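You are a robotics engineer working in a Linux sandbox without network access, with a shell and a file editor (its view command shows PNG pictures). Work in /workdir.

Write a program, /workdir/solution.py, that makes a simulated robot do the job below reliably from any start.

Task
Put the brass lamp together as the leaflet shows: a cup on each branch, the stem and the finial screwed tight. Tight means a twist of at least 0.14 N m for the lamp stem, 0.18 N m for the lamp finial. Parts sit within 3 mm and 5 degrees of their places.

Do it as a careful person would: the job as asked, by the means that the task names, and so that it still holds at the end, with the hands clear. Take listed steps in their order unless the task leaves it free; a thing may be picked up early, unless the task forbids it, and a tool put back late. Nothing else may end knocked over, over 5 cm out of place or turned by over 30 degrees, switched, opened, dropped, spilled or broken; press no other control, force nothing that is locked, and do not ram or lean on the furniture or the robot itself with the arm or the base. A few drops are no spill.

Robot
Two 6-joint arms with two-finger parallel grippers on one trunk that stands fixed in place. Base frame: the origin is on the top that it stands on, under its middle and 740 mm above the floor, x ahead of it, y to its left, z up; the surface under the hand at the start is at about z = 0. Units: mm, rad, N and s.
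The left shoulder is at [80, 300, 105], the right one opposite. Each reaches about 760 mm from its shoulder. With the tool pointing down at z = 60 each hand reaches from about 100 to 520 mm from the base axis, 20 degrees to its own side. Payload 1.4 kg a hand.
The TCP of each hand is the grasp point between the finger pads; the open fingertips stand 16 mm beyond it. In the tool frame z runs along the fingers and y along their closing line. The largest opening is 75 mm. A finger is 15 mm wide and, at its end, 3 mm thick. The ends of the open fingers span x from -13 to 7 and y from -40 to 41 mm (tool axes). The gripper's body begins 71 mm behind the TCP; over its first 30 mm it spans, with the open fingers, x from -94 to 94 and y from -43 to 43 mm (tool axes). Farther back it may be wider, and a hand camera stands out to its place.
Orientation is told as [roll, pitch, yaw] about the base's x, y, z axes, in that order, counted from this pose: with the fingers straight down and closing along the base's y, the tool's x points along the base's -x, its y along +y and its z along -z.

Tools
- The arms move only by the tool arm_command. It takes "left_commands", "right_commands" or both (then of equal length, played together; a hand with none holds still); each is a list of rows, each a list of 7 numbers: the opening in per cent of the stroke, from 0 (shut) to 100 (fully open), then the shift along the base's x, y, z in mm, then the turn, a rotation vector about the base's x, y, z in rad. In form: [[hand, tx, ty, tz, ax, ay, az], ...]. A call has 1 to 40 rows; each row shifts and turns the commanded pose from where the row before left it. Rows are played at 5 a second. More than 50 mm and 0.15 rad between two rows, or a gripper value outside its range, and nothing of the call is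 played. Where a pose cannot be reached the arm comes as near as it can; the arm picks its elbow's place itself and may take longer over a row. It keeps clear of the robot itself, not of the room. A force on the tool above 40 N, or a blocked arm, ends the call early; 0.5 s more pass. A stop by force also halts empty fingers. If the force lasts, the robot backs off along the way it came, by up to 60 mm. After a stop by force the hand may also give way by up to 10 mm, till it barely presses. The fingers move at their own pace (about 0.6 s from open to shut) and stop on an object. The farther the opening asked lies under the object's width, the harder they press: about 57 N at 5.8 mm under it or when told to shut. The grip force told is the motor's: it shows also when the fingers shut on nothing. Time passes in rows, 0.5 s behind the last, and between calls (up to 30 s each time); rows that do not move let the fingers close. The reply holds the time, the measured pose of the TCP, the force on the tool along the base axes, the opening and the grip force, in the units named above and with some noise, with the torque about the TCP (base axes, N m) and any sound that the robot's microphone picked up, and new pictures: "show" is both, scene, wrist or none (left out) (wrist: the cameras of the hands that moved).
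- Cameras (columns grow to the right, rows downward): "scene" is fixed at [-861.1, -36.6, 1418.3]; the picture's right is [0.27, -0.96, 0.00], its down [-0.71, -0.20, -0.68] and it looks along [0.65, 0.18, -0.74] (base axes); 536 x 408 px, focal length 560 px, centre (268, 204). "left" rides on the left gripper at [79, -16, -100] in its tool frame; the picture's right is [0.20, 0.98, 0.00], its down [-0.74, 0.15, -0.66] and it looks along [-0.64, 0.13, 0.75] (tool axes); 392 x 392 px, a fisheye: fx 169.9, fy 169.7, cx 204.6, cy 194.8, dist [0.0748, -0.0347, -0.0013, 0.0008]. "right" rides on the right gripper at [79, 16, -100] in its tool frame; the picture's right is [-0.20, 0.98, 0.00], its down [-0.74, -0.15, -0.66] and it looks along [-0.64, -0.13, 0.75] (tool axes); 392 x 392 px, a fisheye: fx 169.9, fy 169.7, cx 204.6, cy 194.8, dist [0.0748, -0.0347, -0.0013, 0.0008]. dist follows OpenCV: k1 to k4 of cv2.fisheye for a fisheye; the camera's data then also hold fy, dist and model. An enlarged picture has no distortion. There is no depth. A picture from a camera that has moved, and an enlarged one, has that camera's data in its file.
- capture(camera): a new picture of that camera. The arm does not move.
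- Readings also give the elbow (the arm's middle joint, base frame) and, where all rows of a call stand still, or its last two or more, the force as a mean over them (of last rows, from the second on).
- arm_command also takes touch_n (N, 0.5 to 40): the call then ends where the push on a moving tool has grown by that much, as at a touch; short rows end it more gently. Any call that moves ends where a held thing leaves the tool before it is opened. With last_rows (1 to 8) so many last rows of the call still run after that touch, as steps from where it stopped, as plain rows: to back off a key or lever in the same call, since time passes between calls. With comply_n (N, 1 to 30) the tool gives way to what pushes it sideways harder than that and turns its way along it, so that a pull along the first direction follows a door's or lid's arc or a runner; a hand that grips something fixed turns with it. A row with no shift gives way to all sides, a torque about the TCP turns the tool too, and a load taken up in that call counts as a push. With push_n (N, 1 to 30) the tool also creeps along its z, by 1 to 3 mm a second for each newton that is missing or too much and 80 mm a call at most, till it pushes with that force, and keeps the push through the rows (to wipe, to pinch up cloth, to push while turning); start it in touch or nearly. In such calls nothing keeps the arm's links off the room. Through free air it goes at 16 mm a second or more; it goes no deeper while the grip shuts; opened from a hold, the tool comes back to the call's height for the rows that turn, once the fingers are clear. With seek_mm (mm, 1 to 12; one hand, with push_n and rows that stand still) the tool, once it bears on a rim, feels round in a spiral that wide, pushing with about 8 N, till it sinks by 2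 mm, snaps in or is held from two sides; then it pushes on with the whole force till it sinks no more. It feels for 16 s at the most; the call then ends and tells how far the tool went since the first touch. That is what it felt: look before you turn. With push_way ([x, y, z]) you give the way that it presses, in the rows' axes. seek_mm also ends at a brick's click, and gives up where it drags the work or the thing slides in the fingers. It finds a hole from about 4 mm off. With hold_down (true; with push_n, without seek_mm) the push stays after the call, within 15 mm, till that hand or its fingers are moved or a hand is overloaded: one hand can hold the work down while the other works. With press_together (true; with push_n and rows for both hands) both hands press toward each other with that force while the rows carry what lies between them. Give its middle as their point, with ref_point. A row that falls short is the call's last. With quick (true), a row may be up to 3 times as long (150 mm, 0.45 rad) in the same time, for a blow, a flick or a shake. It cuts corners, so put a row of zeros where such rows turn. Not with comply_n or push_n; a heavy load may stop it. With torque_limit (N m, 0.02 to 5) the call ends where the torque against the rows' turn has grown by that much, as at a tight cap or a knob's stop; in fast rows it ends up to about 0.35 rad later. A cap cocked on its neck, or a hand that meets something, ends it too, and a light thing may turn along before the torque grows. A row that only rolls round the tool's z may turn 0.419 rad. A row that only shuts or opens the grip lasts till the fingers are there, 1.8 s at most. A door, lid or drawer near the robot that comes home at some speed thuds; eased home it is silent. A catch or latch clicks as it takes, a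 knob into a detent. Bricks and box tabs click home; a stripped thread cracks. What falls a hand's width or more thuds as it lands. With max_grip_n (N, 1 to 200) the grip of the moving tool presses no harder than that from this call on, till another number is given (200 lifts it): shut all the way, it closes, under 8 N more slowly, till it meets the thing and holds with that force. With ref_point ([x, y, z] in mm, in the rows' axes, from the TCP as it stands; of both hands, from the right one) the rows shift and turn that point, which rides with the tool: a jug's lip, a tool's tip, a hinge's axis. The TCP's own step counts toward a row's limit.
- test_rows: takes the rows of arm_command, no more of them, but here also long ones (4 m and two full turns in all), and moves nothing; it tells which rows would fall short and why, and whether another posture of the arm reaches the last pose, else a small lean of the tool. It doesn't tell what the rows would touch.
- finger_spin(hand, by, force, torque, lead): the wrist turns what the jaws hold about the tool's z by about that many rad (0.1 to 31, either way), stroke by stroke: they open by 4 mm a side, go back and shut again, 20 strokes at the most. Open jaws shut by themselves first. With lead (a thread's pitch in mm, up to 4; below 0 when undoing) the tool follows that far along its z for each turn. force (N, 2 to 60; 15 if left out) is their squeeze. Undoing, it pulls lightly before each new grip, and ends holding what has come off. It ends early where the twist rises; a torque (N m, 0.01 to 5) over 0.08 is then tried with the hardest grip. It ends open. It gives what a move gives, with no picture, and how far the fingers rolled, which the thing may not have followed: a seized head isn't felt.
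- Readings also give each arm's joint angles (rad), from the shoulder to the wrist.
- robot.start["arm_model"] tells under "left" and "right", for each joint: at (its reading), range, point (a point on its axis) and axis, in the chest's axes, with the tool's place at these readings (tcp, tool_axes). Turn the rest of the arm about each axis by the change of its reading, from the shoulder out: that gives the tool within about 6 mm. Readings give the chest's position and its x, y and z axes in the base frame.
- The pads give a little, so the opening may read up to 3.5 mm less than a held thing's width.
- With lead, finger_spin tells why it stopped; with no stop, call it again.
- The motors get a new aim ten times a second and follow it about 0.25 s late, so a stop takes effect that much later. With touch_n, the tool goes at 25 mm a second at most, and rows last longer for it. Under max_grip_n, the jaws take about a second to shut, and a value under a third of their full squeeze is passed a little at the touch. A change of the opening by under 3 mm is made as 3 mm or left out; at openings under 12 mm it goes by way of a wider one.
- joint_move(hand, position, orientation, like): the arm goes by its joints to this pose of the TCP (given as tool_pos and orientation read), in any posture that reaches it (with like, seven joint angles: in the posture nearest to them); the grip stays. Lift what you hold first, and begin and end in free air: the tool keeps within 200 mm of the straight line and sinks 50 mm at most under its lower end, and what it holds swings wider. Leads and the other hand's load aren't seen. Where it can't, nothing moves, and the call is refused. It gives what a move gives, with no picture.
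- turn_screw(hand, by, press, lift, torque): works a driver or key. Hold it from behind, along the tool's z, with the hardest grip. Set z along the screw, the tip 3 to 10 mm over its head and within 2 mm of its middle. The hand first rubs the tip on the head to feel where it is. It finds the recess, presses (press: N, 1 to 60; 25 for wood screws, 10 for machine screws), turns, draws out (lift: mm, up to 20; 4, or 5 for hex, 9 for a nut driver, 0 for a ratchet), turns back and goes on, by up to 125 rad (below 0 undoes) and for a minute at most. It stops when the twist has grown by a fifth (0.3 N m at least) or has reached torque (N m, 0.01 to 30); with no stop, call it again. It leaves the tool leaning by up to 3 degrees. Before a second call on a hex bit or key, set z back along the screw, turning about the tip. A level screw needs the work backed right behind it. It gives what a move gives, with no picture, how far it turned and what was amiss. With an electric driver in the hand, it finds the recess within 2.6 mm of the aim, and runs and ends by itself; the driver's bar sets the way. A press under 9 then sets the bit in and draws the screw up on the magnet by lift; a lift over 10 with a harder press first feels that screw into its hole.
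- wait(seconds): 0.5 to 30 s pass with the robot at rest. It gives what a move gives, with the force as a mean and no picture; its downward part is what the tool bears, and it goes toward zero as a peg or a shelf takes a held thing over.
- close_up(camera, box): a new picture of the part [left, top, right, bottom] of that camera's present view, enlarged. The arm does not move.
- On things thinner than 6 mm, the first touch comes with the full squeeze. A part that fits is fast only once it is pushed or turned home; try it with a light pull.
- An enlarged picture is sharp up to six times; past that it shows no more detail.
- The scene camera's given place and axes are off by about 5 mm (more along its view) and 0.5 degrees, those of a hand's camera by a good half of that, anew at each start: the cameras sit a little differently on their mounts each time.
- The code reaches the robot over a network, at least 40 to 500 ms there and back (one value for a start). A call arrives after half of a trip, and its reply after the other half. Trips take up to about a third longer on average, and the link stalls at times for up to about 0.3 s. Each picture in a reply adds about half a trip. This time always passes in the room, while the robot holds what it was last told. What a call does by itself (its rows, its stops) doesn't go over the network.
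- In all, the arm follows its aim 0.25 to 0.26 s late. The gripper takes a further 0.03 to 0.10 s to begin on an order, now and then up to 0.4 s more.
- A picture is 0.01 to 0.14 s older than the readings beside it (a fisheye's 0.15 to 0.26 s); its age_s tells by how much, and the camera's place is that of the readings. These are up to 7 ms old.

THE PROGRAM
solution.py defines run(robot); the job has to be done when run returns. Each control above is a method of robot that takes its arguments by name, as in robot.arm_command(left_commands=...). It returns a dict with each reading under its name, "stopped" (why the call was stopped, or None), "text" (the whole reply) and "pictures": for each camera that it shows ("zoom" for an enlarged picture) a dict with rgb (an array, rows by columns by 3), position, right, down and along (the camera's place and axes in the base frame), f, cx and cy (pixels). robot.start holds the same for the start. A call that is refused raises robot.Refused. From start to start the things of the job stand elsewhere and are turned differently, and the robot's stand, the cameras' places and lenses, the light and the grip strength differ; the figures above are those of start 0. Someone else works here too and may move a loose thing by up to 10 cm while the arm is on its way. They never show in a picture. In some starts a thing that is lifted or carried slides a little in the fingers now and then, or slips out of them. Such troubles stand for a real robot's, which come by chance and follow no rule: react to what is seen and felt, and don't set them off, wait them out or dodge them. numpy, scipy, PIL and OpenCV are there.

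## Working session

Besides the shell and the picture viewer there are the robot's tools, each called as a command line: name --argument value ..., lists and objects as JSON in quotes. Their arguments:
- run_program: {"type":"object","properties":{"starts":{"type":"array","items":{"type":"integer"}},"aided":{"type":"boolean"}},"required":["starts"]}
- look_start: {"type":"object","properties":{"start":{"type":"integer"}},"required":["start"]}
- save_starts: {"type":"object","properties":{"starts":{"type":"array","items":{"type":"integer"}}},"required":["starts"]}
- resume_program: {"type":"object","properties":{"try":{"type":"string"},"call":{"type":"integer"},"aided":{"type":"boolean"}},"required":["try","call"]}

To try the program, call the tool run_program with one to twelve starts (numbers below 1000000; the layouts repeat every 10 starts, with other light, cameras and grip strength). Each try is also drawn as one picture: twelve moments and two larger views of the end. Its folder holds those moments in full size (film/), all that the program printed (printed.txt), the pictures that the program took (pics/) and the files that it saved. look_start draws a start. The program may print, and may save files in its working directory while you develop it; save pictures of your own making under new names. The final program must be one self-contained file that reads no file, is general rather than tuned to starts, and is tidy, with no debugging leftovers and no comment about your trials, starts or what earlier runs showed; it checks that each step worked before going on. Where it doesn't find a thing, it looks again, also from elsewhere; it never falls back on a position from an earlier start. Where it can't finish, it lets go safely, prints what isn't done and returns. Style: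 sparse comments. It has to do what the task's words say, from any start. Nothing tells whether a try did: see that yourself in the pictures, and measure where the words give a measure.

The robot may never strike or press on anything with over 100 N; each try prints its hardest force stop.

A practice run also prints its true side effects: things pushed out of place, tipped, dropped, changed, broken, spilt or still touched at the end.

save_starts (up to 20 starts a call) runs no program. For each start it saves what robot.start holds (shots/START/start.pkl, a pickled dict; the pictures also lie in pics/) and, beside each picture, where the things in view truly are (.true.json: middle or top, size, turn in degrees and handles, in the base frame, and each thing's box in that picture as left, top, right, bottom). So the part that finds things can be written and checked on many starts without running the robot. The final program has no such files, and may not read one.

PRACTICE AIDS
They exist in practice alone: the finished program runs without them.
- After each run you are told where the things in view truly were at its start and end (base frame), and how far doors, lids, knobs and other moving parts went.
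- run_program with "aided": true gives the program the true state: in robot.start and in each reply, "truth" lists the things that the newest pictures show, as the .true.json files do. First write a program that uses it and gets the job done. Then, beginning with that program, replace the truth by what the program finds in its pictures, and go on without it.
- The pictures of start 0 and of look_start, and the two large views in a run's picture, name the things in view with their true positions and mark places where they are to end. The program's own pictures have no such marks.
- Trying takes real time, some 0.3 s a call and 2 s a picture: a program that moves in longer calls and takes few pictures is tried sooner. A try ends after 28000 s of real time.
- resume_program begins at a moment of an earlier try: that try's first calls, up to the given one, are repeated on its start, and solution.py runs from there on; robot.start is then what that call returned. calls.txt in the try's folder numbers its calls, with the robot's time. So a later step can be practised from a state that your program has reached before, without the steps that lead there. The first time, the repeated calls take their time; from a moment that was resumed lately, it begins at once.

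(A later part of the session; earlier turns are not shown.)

```bash
cd /workdir/src; cat i_grasps.py j_handle.py
```

```text
# ---------------------------------------------------------------- choosing grasps

# where a part may be pinched: point, closing line, width, how far the faces reach round the point, merit
PINCHES = dict(
    branch=[((0, 0, 39), EY, 5.6, 5, 6), ((21, 0, 39), EY, 5.6, 3, 2), ((76.3, 0, 24), EY, 5.6, 3, -2),
            ((76.3, 0, 24), EX, 7.4, 2, -3), ((0, 0, 22), EX, 13.7, 2.5, -1),
            ((21, 0, 39.3), EZ, 7.4, 2, -2), ((59, 0, 11.8), EZ, 7.3, 2.5, -2)]
    + [((76.3, 0, 36), rz(a * DEG) @ EX, 22, 0, -abs(a) / 20) for a in (-60, -30, 0, 30, 60, 90)]
    + [((76.3, 0, 43.5), rz(a * DEG) @ EX, 7.1, .5, -5) for a in range(0, 180, 45)],
    cup=[((0, 0, 28.5), EY, 45.5, 3, 4), ((0, 0, 3), EY, 23.8, 2, -6)],
    dish=[((0, 0, 6), EY, 59, 3, 4)],
    spacer=[((0, 0, 11), EY, 35.8, 3, 4), ((8, 0, 11), EZ, 22, 2, -3)],
    bowl=[((0, 0, 16), EY, 22, 2, 4)],
    stem=[((0, 0, 46), EY, 29, 2, 4), ((0, 0, 74), EY, 27.8, 1, 0), ((0, 0, 6), EY, 32, 2, -4), ((0, 0, 100), EY, 7, 1, -9)],
    finial=[((0, 0, 8), EY, 26, 2, 4), ((0, 0, 32), EY, 23.6, 1, 1), ((0, 0, 29), EZ, 58, 1, -7)],
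)
# where on the pads: point in the tool's frame, its distance from their edges, merit
PADS = (((0, 0, 4), 7.3, 2), ((2, 0, 9), 5.3, 1), ((-2, 0, 9), 5.3, .7), ((3.5, 0, 12.3), 3.5, -1), ((-3.5, 0, 12.3), 3.5, -1.3),
        ((4, 0, 14.3), 1.7, -4))
SPINS = np.array([pose(rz(a)) for a in np.arange(0, 360, 10) * DEG])
SKEWS = np.array([-12, 12, -24, 24]) * DEG
CORNERS = np.array([(7.3, 0, 16, 1), (-7.3, 0, 16, 1), (-92, 0, -50, 1)])
PLAY = 16.


class Grasps:
    """Tool poses G in a part's frame that pinch it."""

    def __init__(self, kind, G, width, merit, flat, taken=False):
        self.kind, self.taken = kind, taken
        self.G, self.width, self.merit, self.flat = map(np.array, (G, width, merit, flat))


def grasps_of(kind):
    rows, tree = [], TREES[kind]
    for point, closing, width, slack, merit in PINCHES[kind]:
        balls = hand_balls(width + 7, np.array([79, 0, -100]))
        for line in (closing, -closing) if kind == 'branch' or closing is EZ else (closing,):
            for a in np.arange(0, 360, 5 if closing[0] == 1 else 10) * DEG:
                ahead = rot(line * a) @ (EX if closing is EZ else EZ)
                R = np.c_[np.cross(line, ahead), line, ahead]
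                shown = R[:, 0] @ (SHAPES[kind].middle - point) > 15
                for pad, edge, bonus in PADS:
                    G = pose(R, point - R @ pad)
                    b = moved(G, balls)
                    if (tree.query(b[:, :3], distance_upper_bound=40)[0] - b[:, 3]).min() > 2.5:
                        rows.append((G, width, merit + bonus + 1.5 * shown - 4 * max(4.3 - edge - slack, 0), slack >= 1))
    return Grasps(kind, *zip(*rows))


GRASPS = {kind: grasps_of(kind) for kind in PINCHES}


def backed(T, distance):
    """Tool poses drawn back from a part, between straight up and along the fingers."""
    up = EZ - T[..., :3, 1] * T[..., 2:3, 1]
    B = T.copy()
    B[..., :3, 3] += distance * unit(.8 * up - T[..., :3, 2])
    return B


def raised(T, height):
    return shift(z=height) @ T


class Stop:
    """The ways an arm can come to a part at the pose T with open fingers, and lift it by rise.

    tools[g, s] is grasp g in its variant s: spun about a round part, or askew on one that will turn into line."""

    def __init__(self, space, grasps, T, rise, askew=False):
        self.space, self.arm, self.grasps, self.T, self.rise = space, space.arm, grasps, T, rise
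        kind = grasps.kind
        if kind != 'branch':
            T = T @ pose(rz(heading(T[2, :2]))) @ SPINS
        tools = T.reshape(-1, 4, 4) @ grasps.G[:, None]
        turns = [np.zeros(3)]
        if askew and (kind == 'branch' or kind in ('stem', 'finial') and abs(self.T[2, 2]) < .5):
            turns += [a * axis for a in SKEWS for axis in ([EZ, self.T[:3, 0]] if kind == 'branch' else [EZ])]
        axes = np.repeat(turns, tools.shape[1], 0)
        self.skew = norm(axes)
        pinch = tools[..., :3, :] @ [0, 0, 9, 1]
        tools = np.array([pose(rot(turn)) @ tools for turn in turns])
        tools[..., :3, 3] += pinch - tools[..., :3, :] @ [0, 0, 9, 1]
        tools = np.concatenate(tools, 1)
        self.tools, self.hope, self.known = tools, np.full(tools.shape[:2], -np.inf), {}
        lowest = (tools[..., 2, :] @ CORNERS.T).min(-1) - np.abs(tools[..., 2, 1]) * (grasps.width[:, None] + PLAY) / 2
        bulk = np.minimum(tools[..., 2, :] @ [-44, 0, -120, 1] - 36, tools[..., 2, :] @ np.r_[self.arm.mount[:3, 3] + [6, 0, -7], 1] - 18)
        aligns = (self.skew == 0) | grasps.flat[:, None] & (np.abs((tools[..., :3, 1] * unit(axes)).sum(-1)) < .5)
        may = np.nonzero((lowest > -1) & (bulk > 0) & aligns)
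        room = np.full(len(may[0]), 9.)
        for way in (lambda t: raised(t, rise), lambda t: backed(t, 30), lambda t: t):
            may, room = tuple(k[room > .05] for k in may), room[room > .05]
            q = self.arm.joints(way(tools[may]), 0)
            room = np.minimum(room, leeway(q))
        self.hope[may] = np.where(room > .05, 16 * np.minimum(room, .25) - 8 * np.abs(tools[may][:, 2, 1]) - 1.5 * np.abs(q[:, 4] - 1.57)
                                  - .6 * np.abs(q[:, 5]) - 18 * self.skew[may[1]] - .15 * np.maximum(20 - bulk[may], 0), -np.inf)
        for F in space.failed:
            apart = 3 - (tools[..., :3, :3] * F[:3, :3]).sum((-1, -2))
            self.hope -= (6 * np.exp(-apart / .12) + 3 * np.exp(-apart / .8)) * (norm(tools[..., :3, 3] - F[:3, 3]) < 30)
        for G in [G for blamed, G in space.blamed if blamed == kind and not grasps.taken]:
            apart = 3 - (grasps.G[:, :3, :3] * G[:3, :3]).sum((1, 2)) + (norm(grasps.G[:, :3, 3] - G[:3, 3]) / 25) ** 2
            self.hope -= 2.5 * np.exp(-apart / .8)[:, None]

    def opening(self, g, s):
        return min(self.grasps.width[g] + PLAY + 30 * self.skew[s], STROKE)

    def gap(self, g, s):
        if (g, s) not in self.known:
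            T, opening = self.tools[g, s], self.opening(g, s)
            way = np.array([T, backed(T, 10), backed(T, 30), raised(T, self.rise)])
            balls = moved(inv(self.T) @ way[:3], hand_balls(opening, self.arm.mount[:3, 3]))
            gap = (TREES[self.grasps.kind].query(balls[..., :3], distance_upper_bound=30)[0] - balls[..., 3]).min() * 1.5
            gap = max(gap, 6) if self.grasps.taken else gap
            for part in (way[:1], way[2:]):
                if gap > 2.5:
                    q = self.arm.joints(part)
                    gap = min(gap, self.space.clearance(q, opening, far=10).min()) if leeway(q).min() > .03 else 0
            self.known[g, s] = gap
        return self.known[g, s]

    def best(self, g, least=-np.inf):
        """The score and the variant that suit grasp g best."""
        top, variant = least, None
        for s in np.argsort(-self.hope[g])[:24]:
            if self.hope[g, s] + 7 <= top + .5 or self.hope[g, s] == -np.inf:
                break
            gap = self.gap(g, s)
            if gap > 2.5 and self.hope[g, s] + .7 * gap > top:
                top, variant = self.hope[g, s] + .7 * gap, s
        return top, variant

    def feasible(self, least=-27.):
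        merit = self.grasps.merit
        return any(self.best(g, least - merit[g])[1] is not None for g in np.argsort(-merit - self.hope.max(1)))


class InHand:
    """Stands for the first stop when the thing is held already."""

    def __init__(self, arm):
        self.arm, self.hope = arm, np.zeros((1, 1))
        self.grasps = Grasps(arm.held.kind, [inv(arm.held.local)], [arm.width], [6], [False], True)

    def best(self, g, least):
        return 7, 0


class Leg:
    """One carry: the grasp g that serves best at both stops, with its variants i and j."""

    def __init__(self, first, second, least=-20.):
        self.first, self.second, self.arm, self.score, self.g = first, second, first.arm, least, None
        merit = first.grasps.merit
        onward = second.hope.max(1) + 0 * merit
        hope = merit + first.hope.max(1) + onward
        for g in np.argsort(-hope):
            if hope[g] + 14 <= self.score + 1:
                break
            a, i = first.best(g, self.score - merit[g] - onward[g] - 7)
            if i is not None:
                b, j = second.best(g, self.score - merit[g] - a)
                if j is not None:
                    self.score, self.g, self.i, self.j = merit[g] + a + b, g, i, j

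    def __bool__(self):
        return self.g is not None
# ---------------------------------------------------------------- picking up and fitting

class Seat:
    """Where a part goes: on host at local, entered from depth above; a thread bites at the height bite."""

    def __init__(self, kind, host, local, depth=0., bite=0.):
        self.kind, self.host, self.local, self.depth, self.bite = kind, host, local, depth, bite
        self.part, self.done = None, False

    @property
    def T(self):
        return self.host.T @ self.local

    def offset(self, thing):
        """A part's sideways offset, its height and its tilt (with its turn, for a branch)."""
        D = inv(self.T) @ thing.T
        return norm(D[:2, 3]), D[2, 3], norm(rotvec(D)) if self.kind == 'branch' else angle(D[:3, 2], EZ)

    def holds(self, thing, height=0.):
        aside, above, tilt = self.offset(thing)
        return aside < 2.5 and -2.5 < above < height + 2 and tilt < 4.5 * DEG


def sight(world, arm, thing):
    """Looks for a thing where it should be, then a little farther round."""
    if world.look(arm, thing)[0]:
        return True
    arm.loosen(8)
    for thing.propped in (thing.propped, True):
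        thing.loosen(thing.freedom(4, 7))
        if world.look(arm, thing)[0] or world.look(None, thing)[0]:
            return True
    return False


def approach(world, arm, thing, tool, opening):
    """Brings the open fingers round a thing; the tool's pose follows what is seen on the way."""
    planned, relative = thing.T, inv(thing.T) @ tool
    arm.opening, world.attempt = opening, tool
    far = arm.joints(np.array([backed(tool, 70), backed(tool, 50)]))
    stages = (70, 30, 12) if leeway(far).min() > .04 and Space(world, arm).clearance(far, opening).min() > 8 else (30, 12)
    travel(world, arm, arm.joints(backed(tool, stages[0])))
    for distance in stages:
        if distance != stages[0]:
            must(arm.glide(backed(thing.T @ relative, distance), rest=1))
        if not (sight(world, arm, thing) if distance == stages[0] else world.look(arm, thing)[0] or sight(world, arm, thing)):
            if not thing.seat:
                world.forget(thing)
            raise Trouble(f'the {thing.kind} is not where it was')
        if thing.moved_from(planned) > 7:
            world.attempt = None
            raise Trouble(f'the {thing.kind} has moved')
    must(arm.glide(thing.T @ relative, mm=4))
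    world.look(arm, thing)
    settle(arm, thing.T @ relative, .8, 3)


def pick(world, leg, thing):
    arm, stop, g = leg.arm, leg.first, leg.g
    approach(world, arm, thing, stop.tools[g, leg.i], stop.opening(g, leg.i))
    if not arm.shut(stop.grasps.width[g]):
        arm.open(max(stop.opening(g, leg.i), arm.width + 6))
        arm.glide(backed(arm.T, 30))
        thing.loosen(thing.freedom(3, 5))
        raise Trouble(f'missed the {thing.kind}')
    askew = stop.skew[leg.i] / DEG
    thing.reset(arm, inv(stop.grasps.G[g]), spread(1.2 + .12 * askew, 2 + .25 * askew))
    thing.moves += 1
    arm.hold(thing)
    must(arm.glide(*[raised(arm.T, stop.rise * k / 4) for k in range(1, 5)], mm=6.5, rest=1))
    check_hold(world, arm, False)
    if norm(rotvec(stop.grasps.G[g] @ thing.local)) > (7 + askew / 2) * DEG and thing.kind == 'branch':
        world.blamed = world.blamed[-5:] + [(thing.kind, stop.grasps.G[g])]
    trace('in hand', untwist(stop.grasps.G[g] @ thing.local) / [1, 1, 1, DEG, DEG, DEG], arm.width, arm.force)


def check_hold(world, arm, strict=True, shaken=False):
    """Sees how the held thing sits in the fingers now; it may have slid on the pads or swung between them."""
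    thing, seen = arm.held, False
    if not arm.still_holds():
        raise Trouble(f'lost the {thing.kind}')
    for mm, degrees in ((.4, 1.5), (3, 9), (6, 24))[shaken:]:
        A = adjoint(inv(thing.local) @ shift(0, 0, 9))
        if not seen:
            thing.loosen(A @ spread(mm * np.array([1, .3, 1]), degrees * np.array([.35, 1, .35])) @ A.T)
            seen = mm > 1 and world.look(None, thing, least=.5)[0]
            seen = world.look(arm, thing)[0] or seen
    if strict and not seen:
        raise Trouble(f'cannot see how the {thing.kind} is held')


def over(T, arm, near):
    """The tool's pose that holds the thing at the pose T, a round one spun so that the tool is like near."""
    thing = arm.held
    if thing.kind != 'branch':
        R = T[:3, :3].T @ near[:3, :3] @ thing.local[:3, :3]
        T = T @ pose(rz(np.arctan2(R[1, 0] - R[0, 1], R[0, 0] + R[1, 1])))
    return T @ inv(thing.local)


def bring(world, arm, seat, near):
    """Carries the held thing to just above its seat; returns the tool's pose by the thing's height."""
    def goal(height):
        return over(raised(seat.T, height), arm, near)

    def usable(*heights):
        q = arm.joints(np.array([goal(h) for h in heights]))
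        if leeway(q).min() < .01 or Space(world, arm).clearance(q, arm.width + 8).min() < .5:
            raise Trouble(f'the {arm.held.kind} cannot be set down as it is held')

    world.attempt = near
    usable(0, seat.depth + 16)
    travel(world, arm, arm.joints(goal(seat.depth + 16)))
    check_hold(world, arm, seat.host is not world.table)
    usable(0, seat.depth + 16)
    return goal


def line_up(world, arm, seat, goal):
    thing, host = arm.held, seat.host
    mouth = apply(seat.T, 22 * np.r_[np.eye(3), -np.eye(3)] + [0, 0, seat.depth])
    world.foot.loosen(world.foot.freedom(.3, .3))
    if not (world.look(arm, host)[0] | world.look(None, host)[0]):
        before = world.foot.T
        world.foot.loosen(world.foot.freedom(4, 4))
        if not (follow_foot(world) | world.look(arm, host)[0]) or norm(world.foot.T[:3, 3] - before[:3, 3]) > 12:
            raise Trouble(f'cannot see where the {thing.kind} goes')
    for height in (6, 3):
        settle(arm, goal(seat.depth + height), .8, 2)
        points = np.vstack([mouth, apply(thing.T, thing.shape.hull)])
        view = world.enlarge(None, points)
        afar = world.study(None, view, thing)
        world.study(None, view, host)
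        if not world.look(arm, thing, host, points=points)[0] or afar.count > 120 and afar.quality < .3:
            check_hold(world, arm, shaken=True)
    settle(arm, goal(seat.depth + 2), .45)
    trace('lined up', np.round(seat.offset(thing), 2))


def work_down(arm, seat, goal, height):
    """Lowers the held thing to a height; where it catches, it is eased round in small circles."""
    for radius in (0, 1.2, 2.2, 3.2):
        T = goal(height - 1.7 - .7 * radius)
        way = [shift(radius * np.cos(a), radius * np.sin(a)) @ T for a in np.arange(20 if radius else 0) * np.pi / 5]
        must(arm.glide(*way, T, mm=1.5 if height > seat.depth - 10 else 3, trust=0, rest=2))
        trace('lowered', height, radius, np.round(seat.offset(arm.held), 2), arm.force, arm.torque)
        aside, above, _ = seat.offset(arm.held)
        if aside > 4.5 or above < height + 1.3 and (radius or seat.depth - height > 3):
            return aside < 4.5
    return False


def let_go(arm, away=30):
    arm.open(arm.width + PLAY - 2)
    arm.hold(None)
    if arm.glide(backed(arm.T, away), rest=1):
        arm.glide(raised(arm.T, 12), rest=1)


def insert(world, arm, seat, near):
    """Fits the held thing on its seat, lets go and sees that it sits there."""
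    thing, goal = arm.held, bring(world, arm, seat, near)
    heights = [h for h in seat.depth - np.array([4, 8, 13, 24, 37, 50]) if h > seat.bite + 2] + [seat.bite]
    for _ in range(2):
        line_up(world, arm, seat, goal)
        if all(work_down(arm, seat, goal, height) for height in heights):
            break
        must(arm.glide(raised(arm.T, 1), goal(seat.depth + 14), mm=3, rest=1))
        arm.loosen(6)
        check_hold(world, arm, shaken=True)
    else:
        raise Trouble(f'the {thing.kind} does not go home')
    spun = inv(seat.T) @ thing.T
    thing.reset(seat.host, seat.local @ pose(rz(heading(spun[:3, 0]) * (thing.kind != 'branch')), (0, 0, seat.bite)),
                spread((.5, .5, 1.5), (1, 1, 1)))
    thing.seat, seat.part = seat, thing
    let_go(arm)
    seen = sight(world, arm, thing)
    trace('placed', thing.kind, seen, np.round(seat.offset(thing), 2))
    if not seen:
        world.forget(thing)
        raise Trouble(f'the {thing.kind} did not stay on')
    world.look(None, thing)
    if not seat.holds(thing, seat.bite):
        thing.seat = seat.part = None
        raise Trouble(f'the {thing.kind} does not sit right')


def put_down(world, arm, T, near):
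    thing, seat = arm.held, Seat(arm.held.kind, world.table, T)
    goal = bring(world, arm, seat, near)
    settle(arm, goal(5), .8, 2)
    world.look(arm, thing)
    must(arm.glide(goal(-1.5), mm=1.5, trust=0, rest=2))
    thing.propped = False
    thing.reset(None, goal(0) @ thing.local, spread(.1, .1))
    thing.loosen(thing.freedom(1.5, 3))
    let_go(arm)
    if all(abs(T[2, 2] - rest[2, 2]) > .02 for rest in RESTS[thing.kind]) or not sight(world, arm, thing):
        world.forget(thing)


def stroke_grasp(world, arm, thing):
    """The grasp that can be swung farthest round a thing: its score, the tool's first pose, the width and the arc."""
    stop = Stop(Space(world, arm, [thing, world.other(arm)]), GRASPS[thing.kind], thing.seat.T, 4)
    hope = stop.grasps.merit + .8 * np.minimum((stop.hope > -np.inf).sum(1), 14)
    best = (-np.inf, None, 0, 0)
    for g in np.argsort(-hope)[:60]:
        if hope[g] <= best[0]:
            break
        free = [stop.hope[g, s] > -np.inf and stop.gap(g, s) > 3.5 for s in range(36)]
        n, s = max((next((n for n in range(14) if not free[s - n]), 14), s) for s in range(36))
        if n > 3 and stop.grasps.merit[g] + .8 * n > best[0]:
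            best = (stop.grasps.merit[g] + .8 * n, stop.tools[g, s], stop.grasps.width[g], (n - 1) * 10 * DEG)
    return best


def is_tight(kind, twists):
    """Judges twists read at rest; the margin asked for shrinks while the pads slip on."""
    twists = np.array(twists)
    need = TIGHT[kind] + max(.1 - .002 * (twists > .08).sum(), .02)
    return (twists > need).sum() > 2 or (twists > need + .1).sum() > 1


def screw(world, arm, thing, tool, width, arc):
    """Runs a thing down its thread stroke by stroke, then tightens it in small steps with a reading at each."""
    seat, opening = thing.seat, width + PLAY - 2
    make_room(world, arm, thing.middle)
    start = inv(seat.T) @ tool
    approach(world, arm, thing, raised(tool, seat.offset(thing)[1]), opening)
    idle, twists, seated = [.04], [], False

    def turned(a, down=0.):
        return seat.T @ pose(rz(-a), (0, 0, max(seat.offset(thing)[1], 0) - down)) @ start

    for turns_left in np.arange(seat.bite / PITCH + 3, 0, -arc / (2 * np.pi)):
        settle(arm, turned(0), .6, 2)
        if not arm.shut(width):
            raise Trouble(f'missed the {thing.kind}')
        went = 0
        if not seated:
            angles = np.linspace(0, arc, int(arc / .09) + 2)[1:]
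            stopped = arm.glide(*[turned(a, .4 + .3 * a) for a in angles], rad=.12, trust=0, rest=1, torque_limit=TIGHT[thing.kind] + .06)
            went = np.clip(-heading((inv(seat.T) @ arm.T @ inv(start))[:3, 0]), 0, arc)
            seated = bool(stopped or turns_left < 1.5) and seat.holds(thing)
            idle += [] if stopped else [arm.torque[2]]
            trace('stroke', round(went / DEG), stopped, arm.torque, arm.width, np.round(seat.offset(thing), 2))
        while seated and went + 4 * DEG < arc and not is_tight(thing.kind, twists):
            went += (1.5 if twists and twists[-1] > .3 else 3.5) * DEG
            must(arm.glide(turned(went, .4), trust=0, rest=2))
            twists.append(arm.torque[2] - max(np.median(idle), 0))
            trace('twist', round(went / DEG), twists[-1].round(2), arm.force, thing.kind)
        arm.open(opening)
        thing.nudge(np.array([0, 0, -min(PITCH * went / (2 * np.pi), max(seat.offset(thing)[1], 0)), 0, 0, 0]))
        thing.loosen(spread((.1, .1, .3), .2))
        world.foot.loosen(world.foot.freedom(*((1.5, 2) if seated else (.4, .4))))
        world.look(None, thing, world.foot)
        world.look(arm, thing)
        if is_tight(thing.kind, twists):
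            break
        must(arm.glide(*[turned(a) for a in np.linspace(went, 0, int(went / .13) + 2)[1:]], mm=12, rad=.14, rest=1))
    trace('tight', locals())
    let_go(arm)
    if not (is_tight(thing.kind, twists) and seat.holds(thing, -.7)):
        raise Trouble(f'the {thing.kind} does not get tight')
```

```bash
cd /workdir/src; cat k_plan.py m_main.py
```

```text
# ---------------------------------------------------------------- what to do with a part

def finished_lamp(world):
    """Points on the parts that are not yet on the lamp, at their places."""
    return [apply(T, SURFACE[kind][::3]) for kind, T in lamp_poses(world.foot.T)]


def spots(world, thing, arms):
    """Free places on the table that suit these arms, the best first."""
    grid = np.stack(np.meshgrid(np.arange(60, 640, 20.), np.arange(-600, 600, 20.), [0.]), -1).reshape(-1, 3)
    taken = [apply(t.T, SURFACE[t.kind][::7]) for t in world.things if t is not thing]
    taken = np.vstack(taken + world.props + finished_lamp(world) + [MAST[:, :3]] + [a.base.T[:3, 3] + beads(-100 * EY, 100 * EY, 20)[:, :3] for a in world.arms.values()])
    room = np.minimum(cKDTree(taken[:, :2]).query(grid[:, :2])[0], world.margin(grid)) - thing.shape.radius
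    score = np.minimum(room, 70) - sum(.25 * np.maximum(np.abs(norm(grid - arm.base.T[:3, 3] * [1, 1, 0]) - 330) - 50, 0) for arm in arms)
    chosen = []
    for k in np.argsort(-score):
        if room[k] > 15 and all(norm(grid[k] - p) > 70 for p in chosen) and len(chosen) < 6:
            chosen.append(grid[k])
    return chosen


def lying_at(kind, spot, ways):
    """Poses of a part at rest on a spot."""
    for rest in RESTS[kind][:ways]:
        for a in range(0, 360, 30) if kind == 'branch' or abs(rest[2, 2]) < .9 else [0]:
            yield pose(rz(a * DEG), spot) @ rest


def tipping_at(kind, spot):
    """Poses over a spot from which an upturned part falls onto its side or upright."""
    for drop in (0, 15, 30):
        for tilt in dict(cup=(100, 110), dish=(45, 70)).get(kind, ()):
            for a in range(0, 360, 30):
                R, shape = rz(a * DEG) @ ry(tilt * DEG), SHAPES[kind]
                yield pose(R, spot + np.r_[-(R @ shape.middle)[:2], drop - (shape.hull @ R[2]).min()])


def dropping_at(arm, spot):
    """Poses over a spot, as low as can be, in which a hand may let go of what it holds."""
    hand = hand_balls(arm.width + PLAY, arm.mount[:3, 3])
    for pitch in np.arange(0, 70, 15) * DEG:
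        for roll in np.arange(-90, 91, 30) * DEG:
            tool = pose(rz(heading(spot - arm.base.T[:3, 3])) @ ry(-pitch) @ rz(roll) @ DOWN)
            T, balls = tool @ arm.held.local, moved(tool, hand)
            lowest = min(apply(T, arm.held.shape.hull)[:, 2].min(), (balls[:, 2] - balls[:, 3]).min() - 4)
            yield shift(*spot[:2] - apply(T, arm.held.shape.middle)[:2], -lowest) @ T


class Options:
    """The carries that are open to a thing, from where it is now."""

    def __init__(self, world, thing):
        self.world, self.thing, self.grasps = world, thing, GRASPS[thing.kind]
        self.holder = thing.parent if thing.parent in world.arms.values() else None
        self.spaces = {arm: Space(world, arm, [thing, world.other(arm)]) for arm in world.arms.values()}
        if self.holder:
            self.here = {self.holder: InHand(self.holder)}
        else:
            self.here = {arm: Stop(space, self.grasps, thing.T, thing.lift, True) for arm, space in self.spaces.items()}
            self.here = {arm: stop for arm, stop in self.here.items() if stop.feasible()}

    def toll(self, arm):
        return 0 if arm.calibrated else 7

    def to(self, T, rise, least=-20.):
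        """The best carry to the pose T."""
        legs = [Leg(stop, Stop(self.spaces[arm], stop.grasps, T, rise), least + self.toll(arm)) for arm, stop in self.here.items()]
        return max(filter(None, legs), key=lambda leg: leg.score - self.toll(leg.arm), default=None)

    def by_table(self, seats, least):
        """The best carry to a spot from which the thing can go on to a seat later."""
        world, kind, best = self.world, self.thing.kind, None
        later = {arm: Space(world, arm, [self.thing, world.other(arm)], finished_lamp(world)[:5 if kind == 'branch' else None])
                 for arm in self.spaces}
        for arm in sorted(self.spaces, key=lambda a: norm(a.base.T[:3, 3] - world.foot.middle)):
            ends = [Stop(self.spaces[arm], self.grasps, seat.T, seat.depth + 16) for seat in seats]
            for giver in sorted(self.here, key=lambda a: a is not arm):
                for spot in spots(world, self.thing, {arm, giver}):
                    for T in lying_at(kind, spot, 2 if kind in ('stem', 'finial') else 1):
                        start = Stop(later[arm], self.grasps, T, 25)
                        onward = max(Leg(start, end, least + self.toll(arm)).score for end in ends) - self.toll(arm)
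                        leg = self.to(T, 16, least - 8) if onward > least + .1 else None
                        if leg:
                            best, least = leg, min(onward, leg.score + 8 - self.toll(leg.arm))
                    if best and least > 12:
                        return best
        return best

    def nearer(self):
        """Any carry that leaves the thing in a handier place, as upright as can be."""
        world, thing = self.world, self.thing
        fitter = min(world.arms.values(), key=lambda a: norm(a.base.T[:3, 3] - world.focus))
        places = [spot for arm in self.here for arms in ({arm, fitter}, {arm}) for spot in spots(world, thing, arms)[:2]]
        poses = [T for spot in np.unique(places, axis=0) for T in lying_at(thing.kind, spot, 3)]
        if thing.T[2, 2] < -.7 or self.holder:
            poses += [T for spot in places[-2:] for T in tipping_at(thing.kind, spot)]
        rank = [-round(T[2, 2], 1) + .03 * apply(T, thing.shape.hull)[:, 2].min() + .01 * world.rng.random() for T in poses]
        poses = [poses[k] for k in np.argsort(rank)]
        if self.holder:
            drops = [T for spot in places[-2:] for T in dropping_at(self.holder, spot)]
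            poses += sorted(drops, key=lambda T: apply(T, thing.shape.hull)[:, 2].min() - 5 * T[2, 2])
        return next(filter(None, (self.to(T, 16) for T in poses)), None)


def carry(world, thing, leg, seat=None):
    """Takes a thing to its seat or, without one, to the table."""
    arm, near = leg.arm, leg.second.tools[leg.g, leg.j]
    trace('carry', arm.side, thing.kind, thing.middle.round(), 'to', leg.second.T[:3, 3].round(), bool(seat), round(leg.score, 1), leg.first.grasps.width[leg.g])
    if prepare(world, arm):
        return
    make_room(world, arm, thing.middle, near[:3, 3])
    if not arm.held:
        pick(world, leg, thing)
    if seat:
        insert(world, arm, seat, near)
    else:
        put_down(world, arm, leg.second.T, near)


def rake_stroke(world, arm, thing):
    """The tool's poses for the stroke of the shut fingers that catches a thing best, or None."""
    space, points = Space(world, arm, [thing, world.other(arm)]), apply(thing.T, SURFACE[thing.kind])
    centre = points.mean(0) * [1, 1, 0]
    line = pose(rz(heading(centre - arm.base.T[:3, 3])), centre)
    points, out = apply(inv(line), points), line[:3, 0]
    points = points[np.abs(points[:, 1]) < 16]
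    fingers = hand_balls(0, arm.mount[:3, 3])[:2 * len(FINGER)] - [5, 0, 16, 0]
    fingers, places, strokes = fingers[fingers[:, 2] > -40], np.arange(points[:, 0].min(), points[:, 0].max() + 28, 3), []
    for tilt in np.arange(36, 84, 3) * DEG:
        for roll in np.arange(-105, 106, 15) * DEG:
            R = ry(-tilt) @ rz(roll) @ DOWN
            balls = moved(pose(R), fingers)
            k, n = np.nonzero(np.abs(balls[:, 1:2] - points[:, 1]) < balls[:, 3:] + .8)
            room = (balls[k, 3] + .8) ** 2 - (balls[k, 1] - points[n, 1]) ** 2 - (balls[k, 0] - points[n, 0] + places[:, None]) ** 2
            resting_on = np.where(room > 0, np.sqrt(np.abs(room)) + points[n, 2] - balls[k, 2], 0).max(1, initial=0)
            hand = moved(pose(R, -R @ [5, 0, 16]), hand_balls(0, arm.mount[:3, 3]))
            height = np.maximum(resting_on - 3, 4 - (hand[:, 2] - hand[:, 3]).min())
            catch = np.maximum.accumulate(resting_on) - height
            tools = line @ np.array([pose(R, [x, 0, z] - R @ [5, 0, 16]) for x, z in zip(places, height)])
            ok = (catch > 3.5) & (leeway(arm.joints(tools, 0)) > -.1)
            strokes += zip((np.minimum(catch, 14) - .05 * places - 2 * np.maximum(resting_on - height, 0) / 3)[ok], tools[ok])
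    strokes.sort(key=lambda stroke: -stroke[0])
    tools = np.array([T for _, T in strokes]).reshape(-1, 4, 4)
    for T in tools[leeway(arm.joints(tools, 2)) > .02][:200]:
        way = np.array([raised(T, 28)] + [shift(*-d * out) @ T for d in (0, 25, 50, 75)])
        q = arm.joints(way, 2)
        if leeway(q).min() > .02 and space.clearance(q, 0).min() > 4:
            trace('rake', T, next(s for s, S in strokes if (S == T).all()))
            return way


def rake(world, thing):
    """Draws a thing that is too far off for a pinch toward the robot."""
    arm = min(world.arms.values(), key=lambda a: norm(a.base.T[:3, 3] - thing.middle))
    if prepare(world, arm):
        return
    way, before = rake_stroke(world, arm, thing), thing.T
    if way is None:
        thing.moves += 1
        raise Trouble(f'the {thing.kind} is out of reach')
    make_room(world, arm, thing.middle)
    arm.opening = 0
    travel(world, arm, arm.joints(way[0], 2))
    if sight(world, arm, thing):
        if thing.moved_from(before) > 4:
            return
        way = shift(*thing.middle - apply(before, thing.shape.middle)) @ way
        arm.glide(way[1], mm=3, trust=0, rest=2)
        arm.glide(*way[2:], mm=3, trust=0, rest=3)
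        arm.glide(raised(way[-1], 45), rest=3)
    world.forget(thing)
    search(world, [thing.kind])
# ---------------------------------------------------------------- the job

TIGHT = dict(stem=.14, finial=.18)
PITCH = 1.25
# kind: its host, its poses on the host, the depth of the fit, the height where a thread bites
JOINTS = dict(
    branch=('foot', [pose(rz(k * 72 * DEG)) @ shift(30, 0, 87) for k in range(5)], 20, 0),
    cup=('branch', [shift(76.3, 0, 37.1)], 12.1, 0),
    stem=('foot', [shift(z=109)], 10, 3.4),
    dish=('stem', [shift(z=75.7)], 63.1, 0),
    spacer=('stem', [shift(z=85.7)], 53.1, 0),
    bowl=('stem', [shift(z=107.7)], 31.1, 0),
    finial=('stem', [shift(z=129.8)], 9, 6.8),
)


def lamp_poses(foot):
    poses = [('foot', foot)]
    for kind, (host, places, _, _) in JOINTS.items():
        poses += [(kind, T @ place) for name, T in list(poses) if name == host for place in places]
    return poses[1:]


def seats_of(world, kind):
    host, places, depth, bite = JOINTS[kind]
    hosts = [t for t in world.things if t.kind == host and (t.seat or t is world.foot)]
    return [t.seats.setdefault((kind, k), Seat(kind, t, place, depth, bite)) for t in hosts for k, place in enumerate(places)]


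def loose(world, kind):
    return [t for t in world.things if t.kind == kind and not t.seat]


def advance(world, kind, seats):
    """Makes the next carry toward filling these empty seats."""
    things = world.held or loose(world, kind)
    options = [Options(world, thing) for thing in things]
    if things[0].kind != kind or world.held and world.setbacks > 1:
        return relocate(world, options[0])
    legs = [[o.to(seat.T, seat.depth + 16) for seat in seats] for o in options]
    scores = np.array([[leg.score - o.toll(leg.arm) if leg else -30 for leg in row] for o, row in zip(options, legs)])
    pairs = zip(*linear_sum_assignment(np.clip(scores, 0, 20) + .01 * scores, maximize=True))
    # a part that lies on its side needs the most room at its seat
    i, j = max(pairs, key=lambda p: scores[p] + 20 * (scores[p] >= 16 and things[p[0]].T[2, 2] < .9))
    trace('scores', scores.round().tolist())
    if scores[i, j] < 16 - 10 * things[i].moves:
        i = max(range(len(things)), key=lambda k: bool(options[k].here) + .001 * scores[k].max() - .1 * things[k].moves)
        j = np.argmax(scores[i])
        detour = options[i].by_table(seats, max(scores[i, j] + 4, -10))
        if detour:
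            return carry(world, things[i], detour)
    if legs[i][j]:
        return carry(world, things[i], legs[i][j], seats[j])
    relocate(world, options[i])


def relocate(world, options):
    if not options.here:
        return rake(world, options.thing)
    leg = options.nearer()
    if not leg:
        raise Trouble(f'no place for the {options.thing.kind}')
    carry(world, options.thing, leg)


def hemmed_in(world):
    """The loose things that no hand could take once the lamp has grown."""
    lamp = finished_lamp(world)
    for thing in [t for kind in JOINTS for t in loose(world, kind)]:
        others = [t for t in world.things if t.kind in JOINTS and not t.seat] + list(world.arms.values())
        stops = (Stop(Space(world, arm, others, lamp[:5 if thing.kind == 'branch' else None]), GRASPS[thing.kind], thing.T, 25, True)
                 for arm in world.arms.values())
        thing.handy = thing.handy or thing.moves > 0 or any(stop.feasible(-3) for stop in stops)
    found = [t for kind in JOINTS for t in loose(world, kind) if not t.handy]
    return sorted(found, key=lambda t: norm(t.middle[:2] - world.foot.middle[:2]))


def clear_round_foot(world):
    """Moves one thing that the lamp would hem in; tells whether there was one."""
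    for thing in world.held or hemmed_in(world):
        options = Options(world, thing)
        seats = [Seat(thing.kind, world.table, T, JOINTS[kind][2]) for kind, T in lamp_poses(world.foot.T) if kind == thing.kind]
        leg = options.by_table(seats[:2], -10)
        if leg:
            carry(world, thing, leg)
        else:
            relocate(world, options)
        return True
    return False


def tighten(world, seat):
    thing = seat.part
    choices = [(stroke_grasp(world, arm, thing), arm) for arm in world.arms.values()]
    (score, *grasp), arm = max(choices, key=lambda c: c[0][0] + 7 * c[1].calibrated)
    if score == -np.inf:
        raise Trouble(f'no hand can turn the {thing.kind}')
    if not prepare(world, arm):
        screw(world, arm, thing, *grasp)
        seat.done = True


def regain(world, kind, seats):
    """Looks for a missing part, on the table and on these empty seats."""
    near = [seat for seat in seats if world.last_seen is not None and norm(seat.T[:2, 3] - world.last_seen[:2]) < 50]
    found = any(found_on(world, seat) for seat in near) or search(world, [kind]) or any(found_on(world, seat) for seat in seats)
    world.last_seen = None
    if not found:
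        world.setbacks += 3
        raise Trouble(f'a {kind} is not to be found')


def next_step(world):
    """Does the next thing that the lamp lacks; tells whether there was one."""
    for kind in JOINTS:
        seats = seats_of(world, kind)
        empty = [seat for seat in seats if not seat.part]
        if len(loose(world, kind)) < len(empty) and (world.last_seen is not None or not loose(world, kind)):
            regain(world, kind, empty)
            return True
        if empty:
            advance(world, kind, empty)
            return True
        if kind in TIGHT and not seats[0].done:
            tighten(world, seats[0])
            return True
    return False


def recover(world):
    """Takes stock after a step has failed, and opens hands that hold nothing."""
    reply = world.robot.wait(seconds=1.5)
    for arm in world.arms.values():
        arm.note(reply)
        if arm.held and not arm.still_holds():
            world.forget(arm.held)
            world.attempt = None
            arm.hold(None)
        if not arm.held and (arm.opening == 0 or abs(arm.width - arm.opening) > 4):
            arm.open(arm.width + PLAY)
        if arm.held:
            way = np.array([raised(arm.T, height) for height in range(0, 96, 6)])
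            q = arm.joints(way)
            way, q = way[leeway(q) > 0], q[leeway(q) > 0]
            if len(q) and (k := np.argmax(Space(world, arm).clearance(q, arm.width, cargo_of(arm.held, arm.held.local)) > 9)):
                arm.glide(*way[:k + 1], mm=4, rest=1)
    if world.attempt is not None:
        world.failed = world.failed[-7:] + [world.attempt]


def keep_at(world, step, most):
    """Repeats a step until it has nothing left to do, or fails time after time."""
    world.setbacks = 0
    for _ in range(most):
        world.attempt = None
        try:
            review(world)
            if not (world.foot or search(world, ['foot'])):
                return
            if not step(world):
                return
            world.setbacks = 0
        except (Trouble, world.robot.Refused) as trouble:
            print('Trouble:', trouble)
            recover(world)
            world.setbacks += 1
            if world.setbacks > 9:
                return


def get_ready(world):
    """Calibrates the arm that is nearer to the foot; tells whether that was due."""
    return prepare(world, min(world.arms.values(), key=lambda a: norm(a.base.T[:3, 3] - world.foot.middle)))


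def withdraw(world):
    """Sets down what is still held and folds both arms away."""
    for arm in world.arms.values():
        for _ in range(3):
            try:
                if arm.held:
                    relocate(world, Options(world, arm.held))
            except Trouble:
                recover(world)
        if arm.held:
            space, cargo = Space(world, arm), cargo_of(arm.held, arm.held.local)
            way = np.array([raised(arm.T, -d) for d in np.arange(0, arm.T[2, 3], 4)])
            arm.glide(*way[:max(1, np.argmin(np.r_[space.clearance(arm.joints(way), arm.width, cargo) > 2, False]))], mm=4)
            world.forget(arm.held)
            let_go(arm)
        park(world, arm)


def lacking(world):
    notes = []
    for kind in JOINTS:
        seats = seats_of(world, kind)
        count = sum(bool(seat.part) for seat in seats)
        if count < COUNTS[kind]:
            notes.append(f'{COUNTS[kind] - count} x {kind} not fitted')
        elif kind in TIGHT and not seats[0].done:
            notes.append(f'{kind} not tight')
    return notes


def assemble(world):
    keep_at(world, next_step, 110)
    withdraw(world)
    if not lacking(world):
        keep_at(world, next_step, 20)
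        withdraw(world)


def run(robot):
    world = World(robot)
    survey(world)
    keep_at(world, get_ready, 4)
    if world.foot:
        search(world, [*JOINTS, 'rack'])
        keep_at(world, clear_round_foot, 20)
        assemble(world)
    notes = lacking(world)
    print('Not done: ' + ', '.join(notes) + '.' if notes else 'The lamp is assembled.')
```

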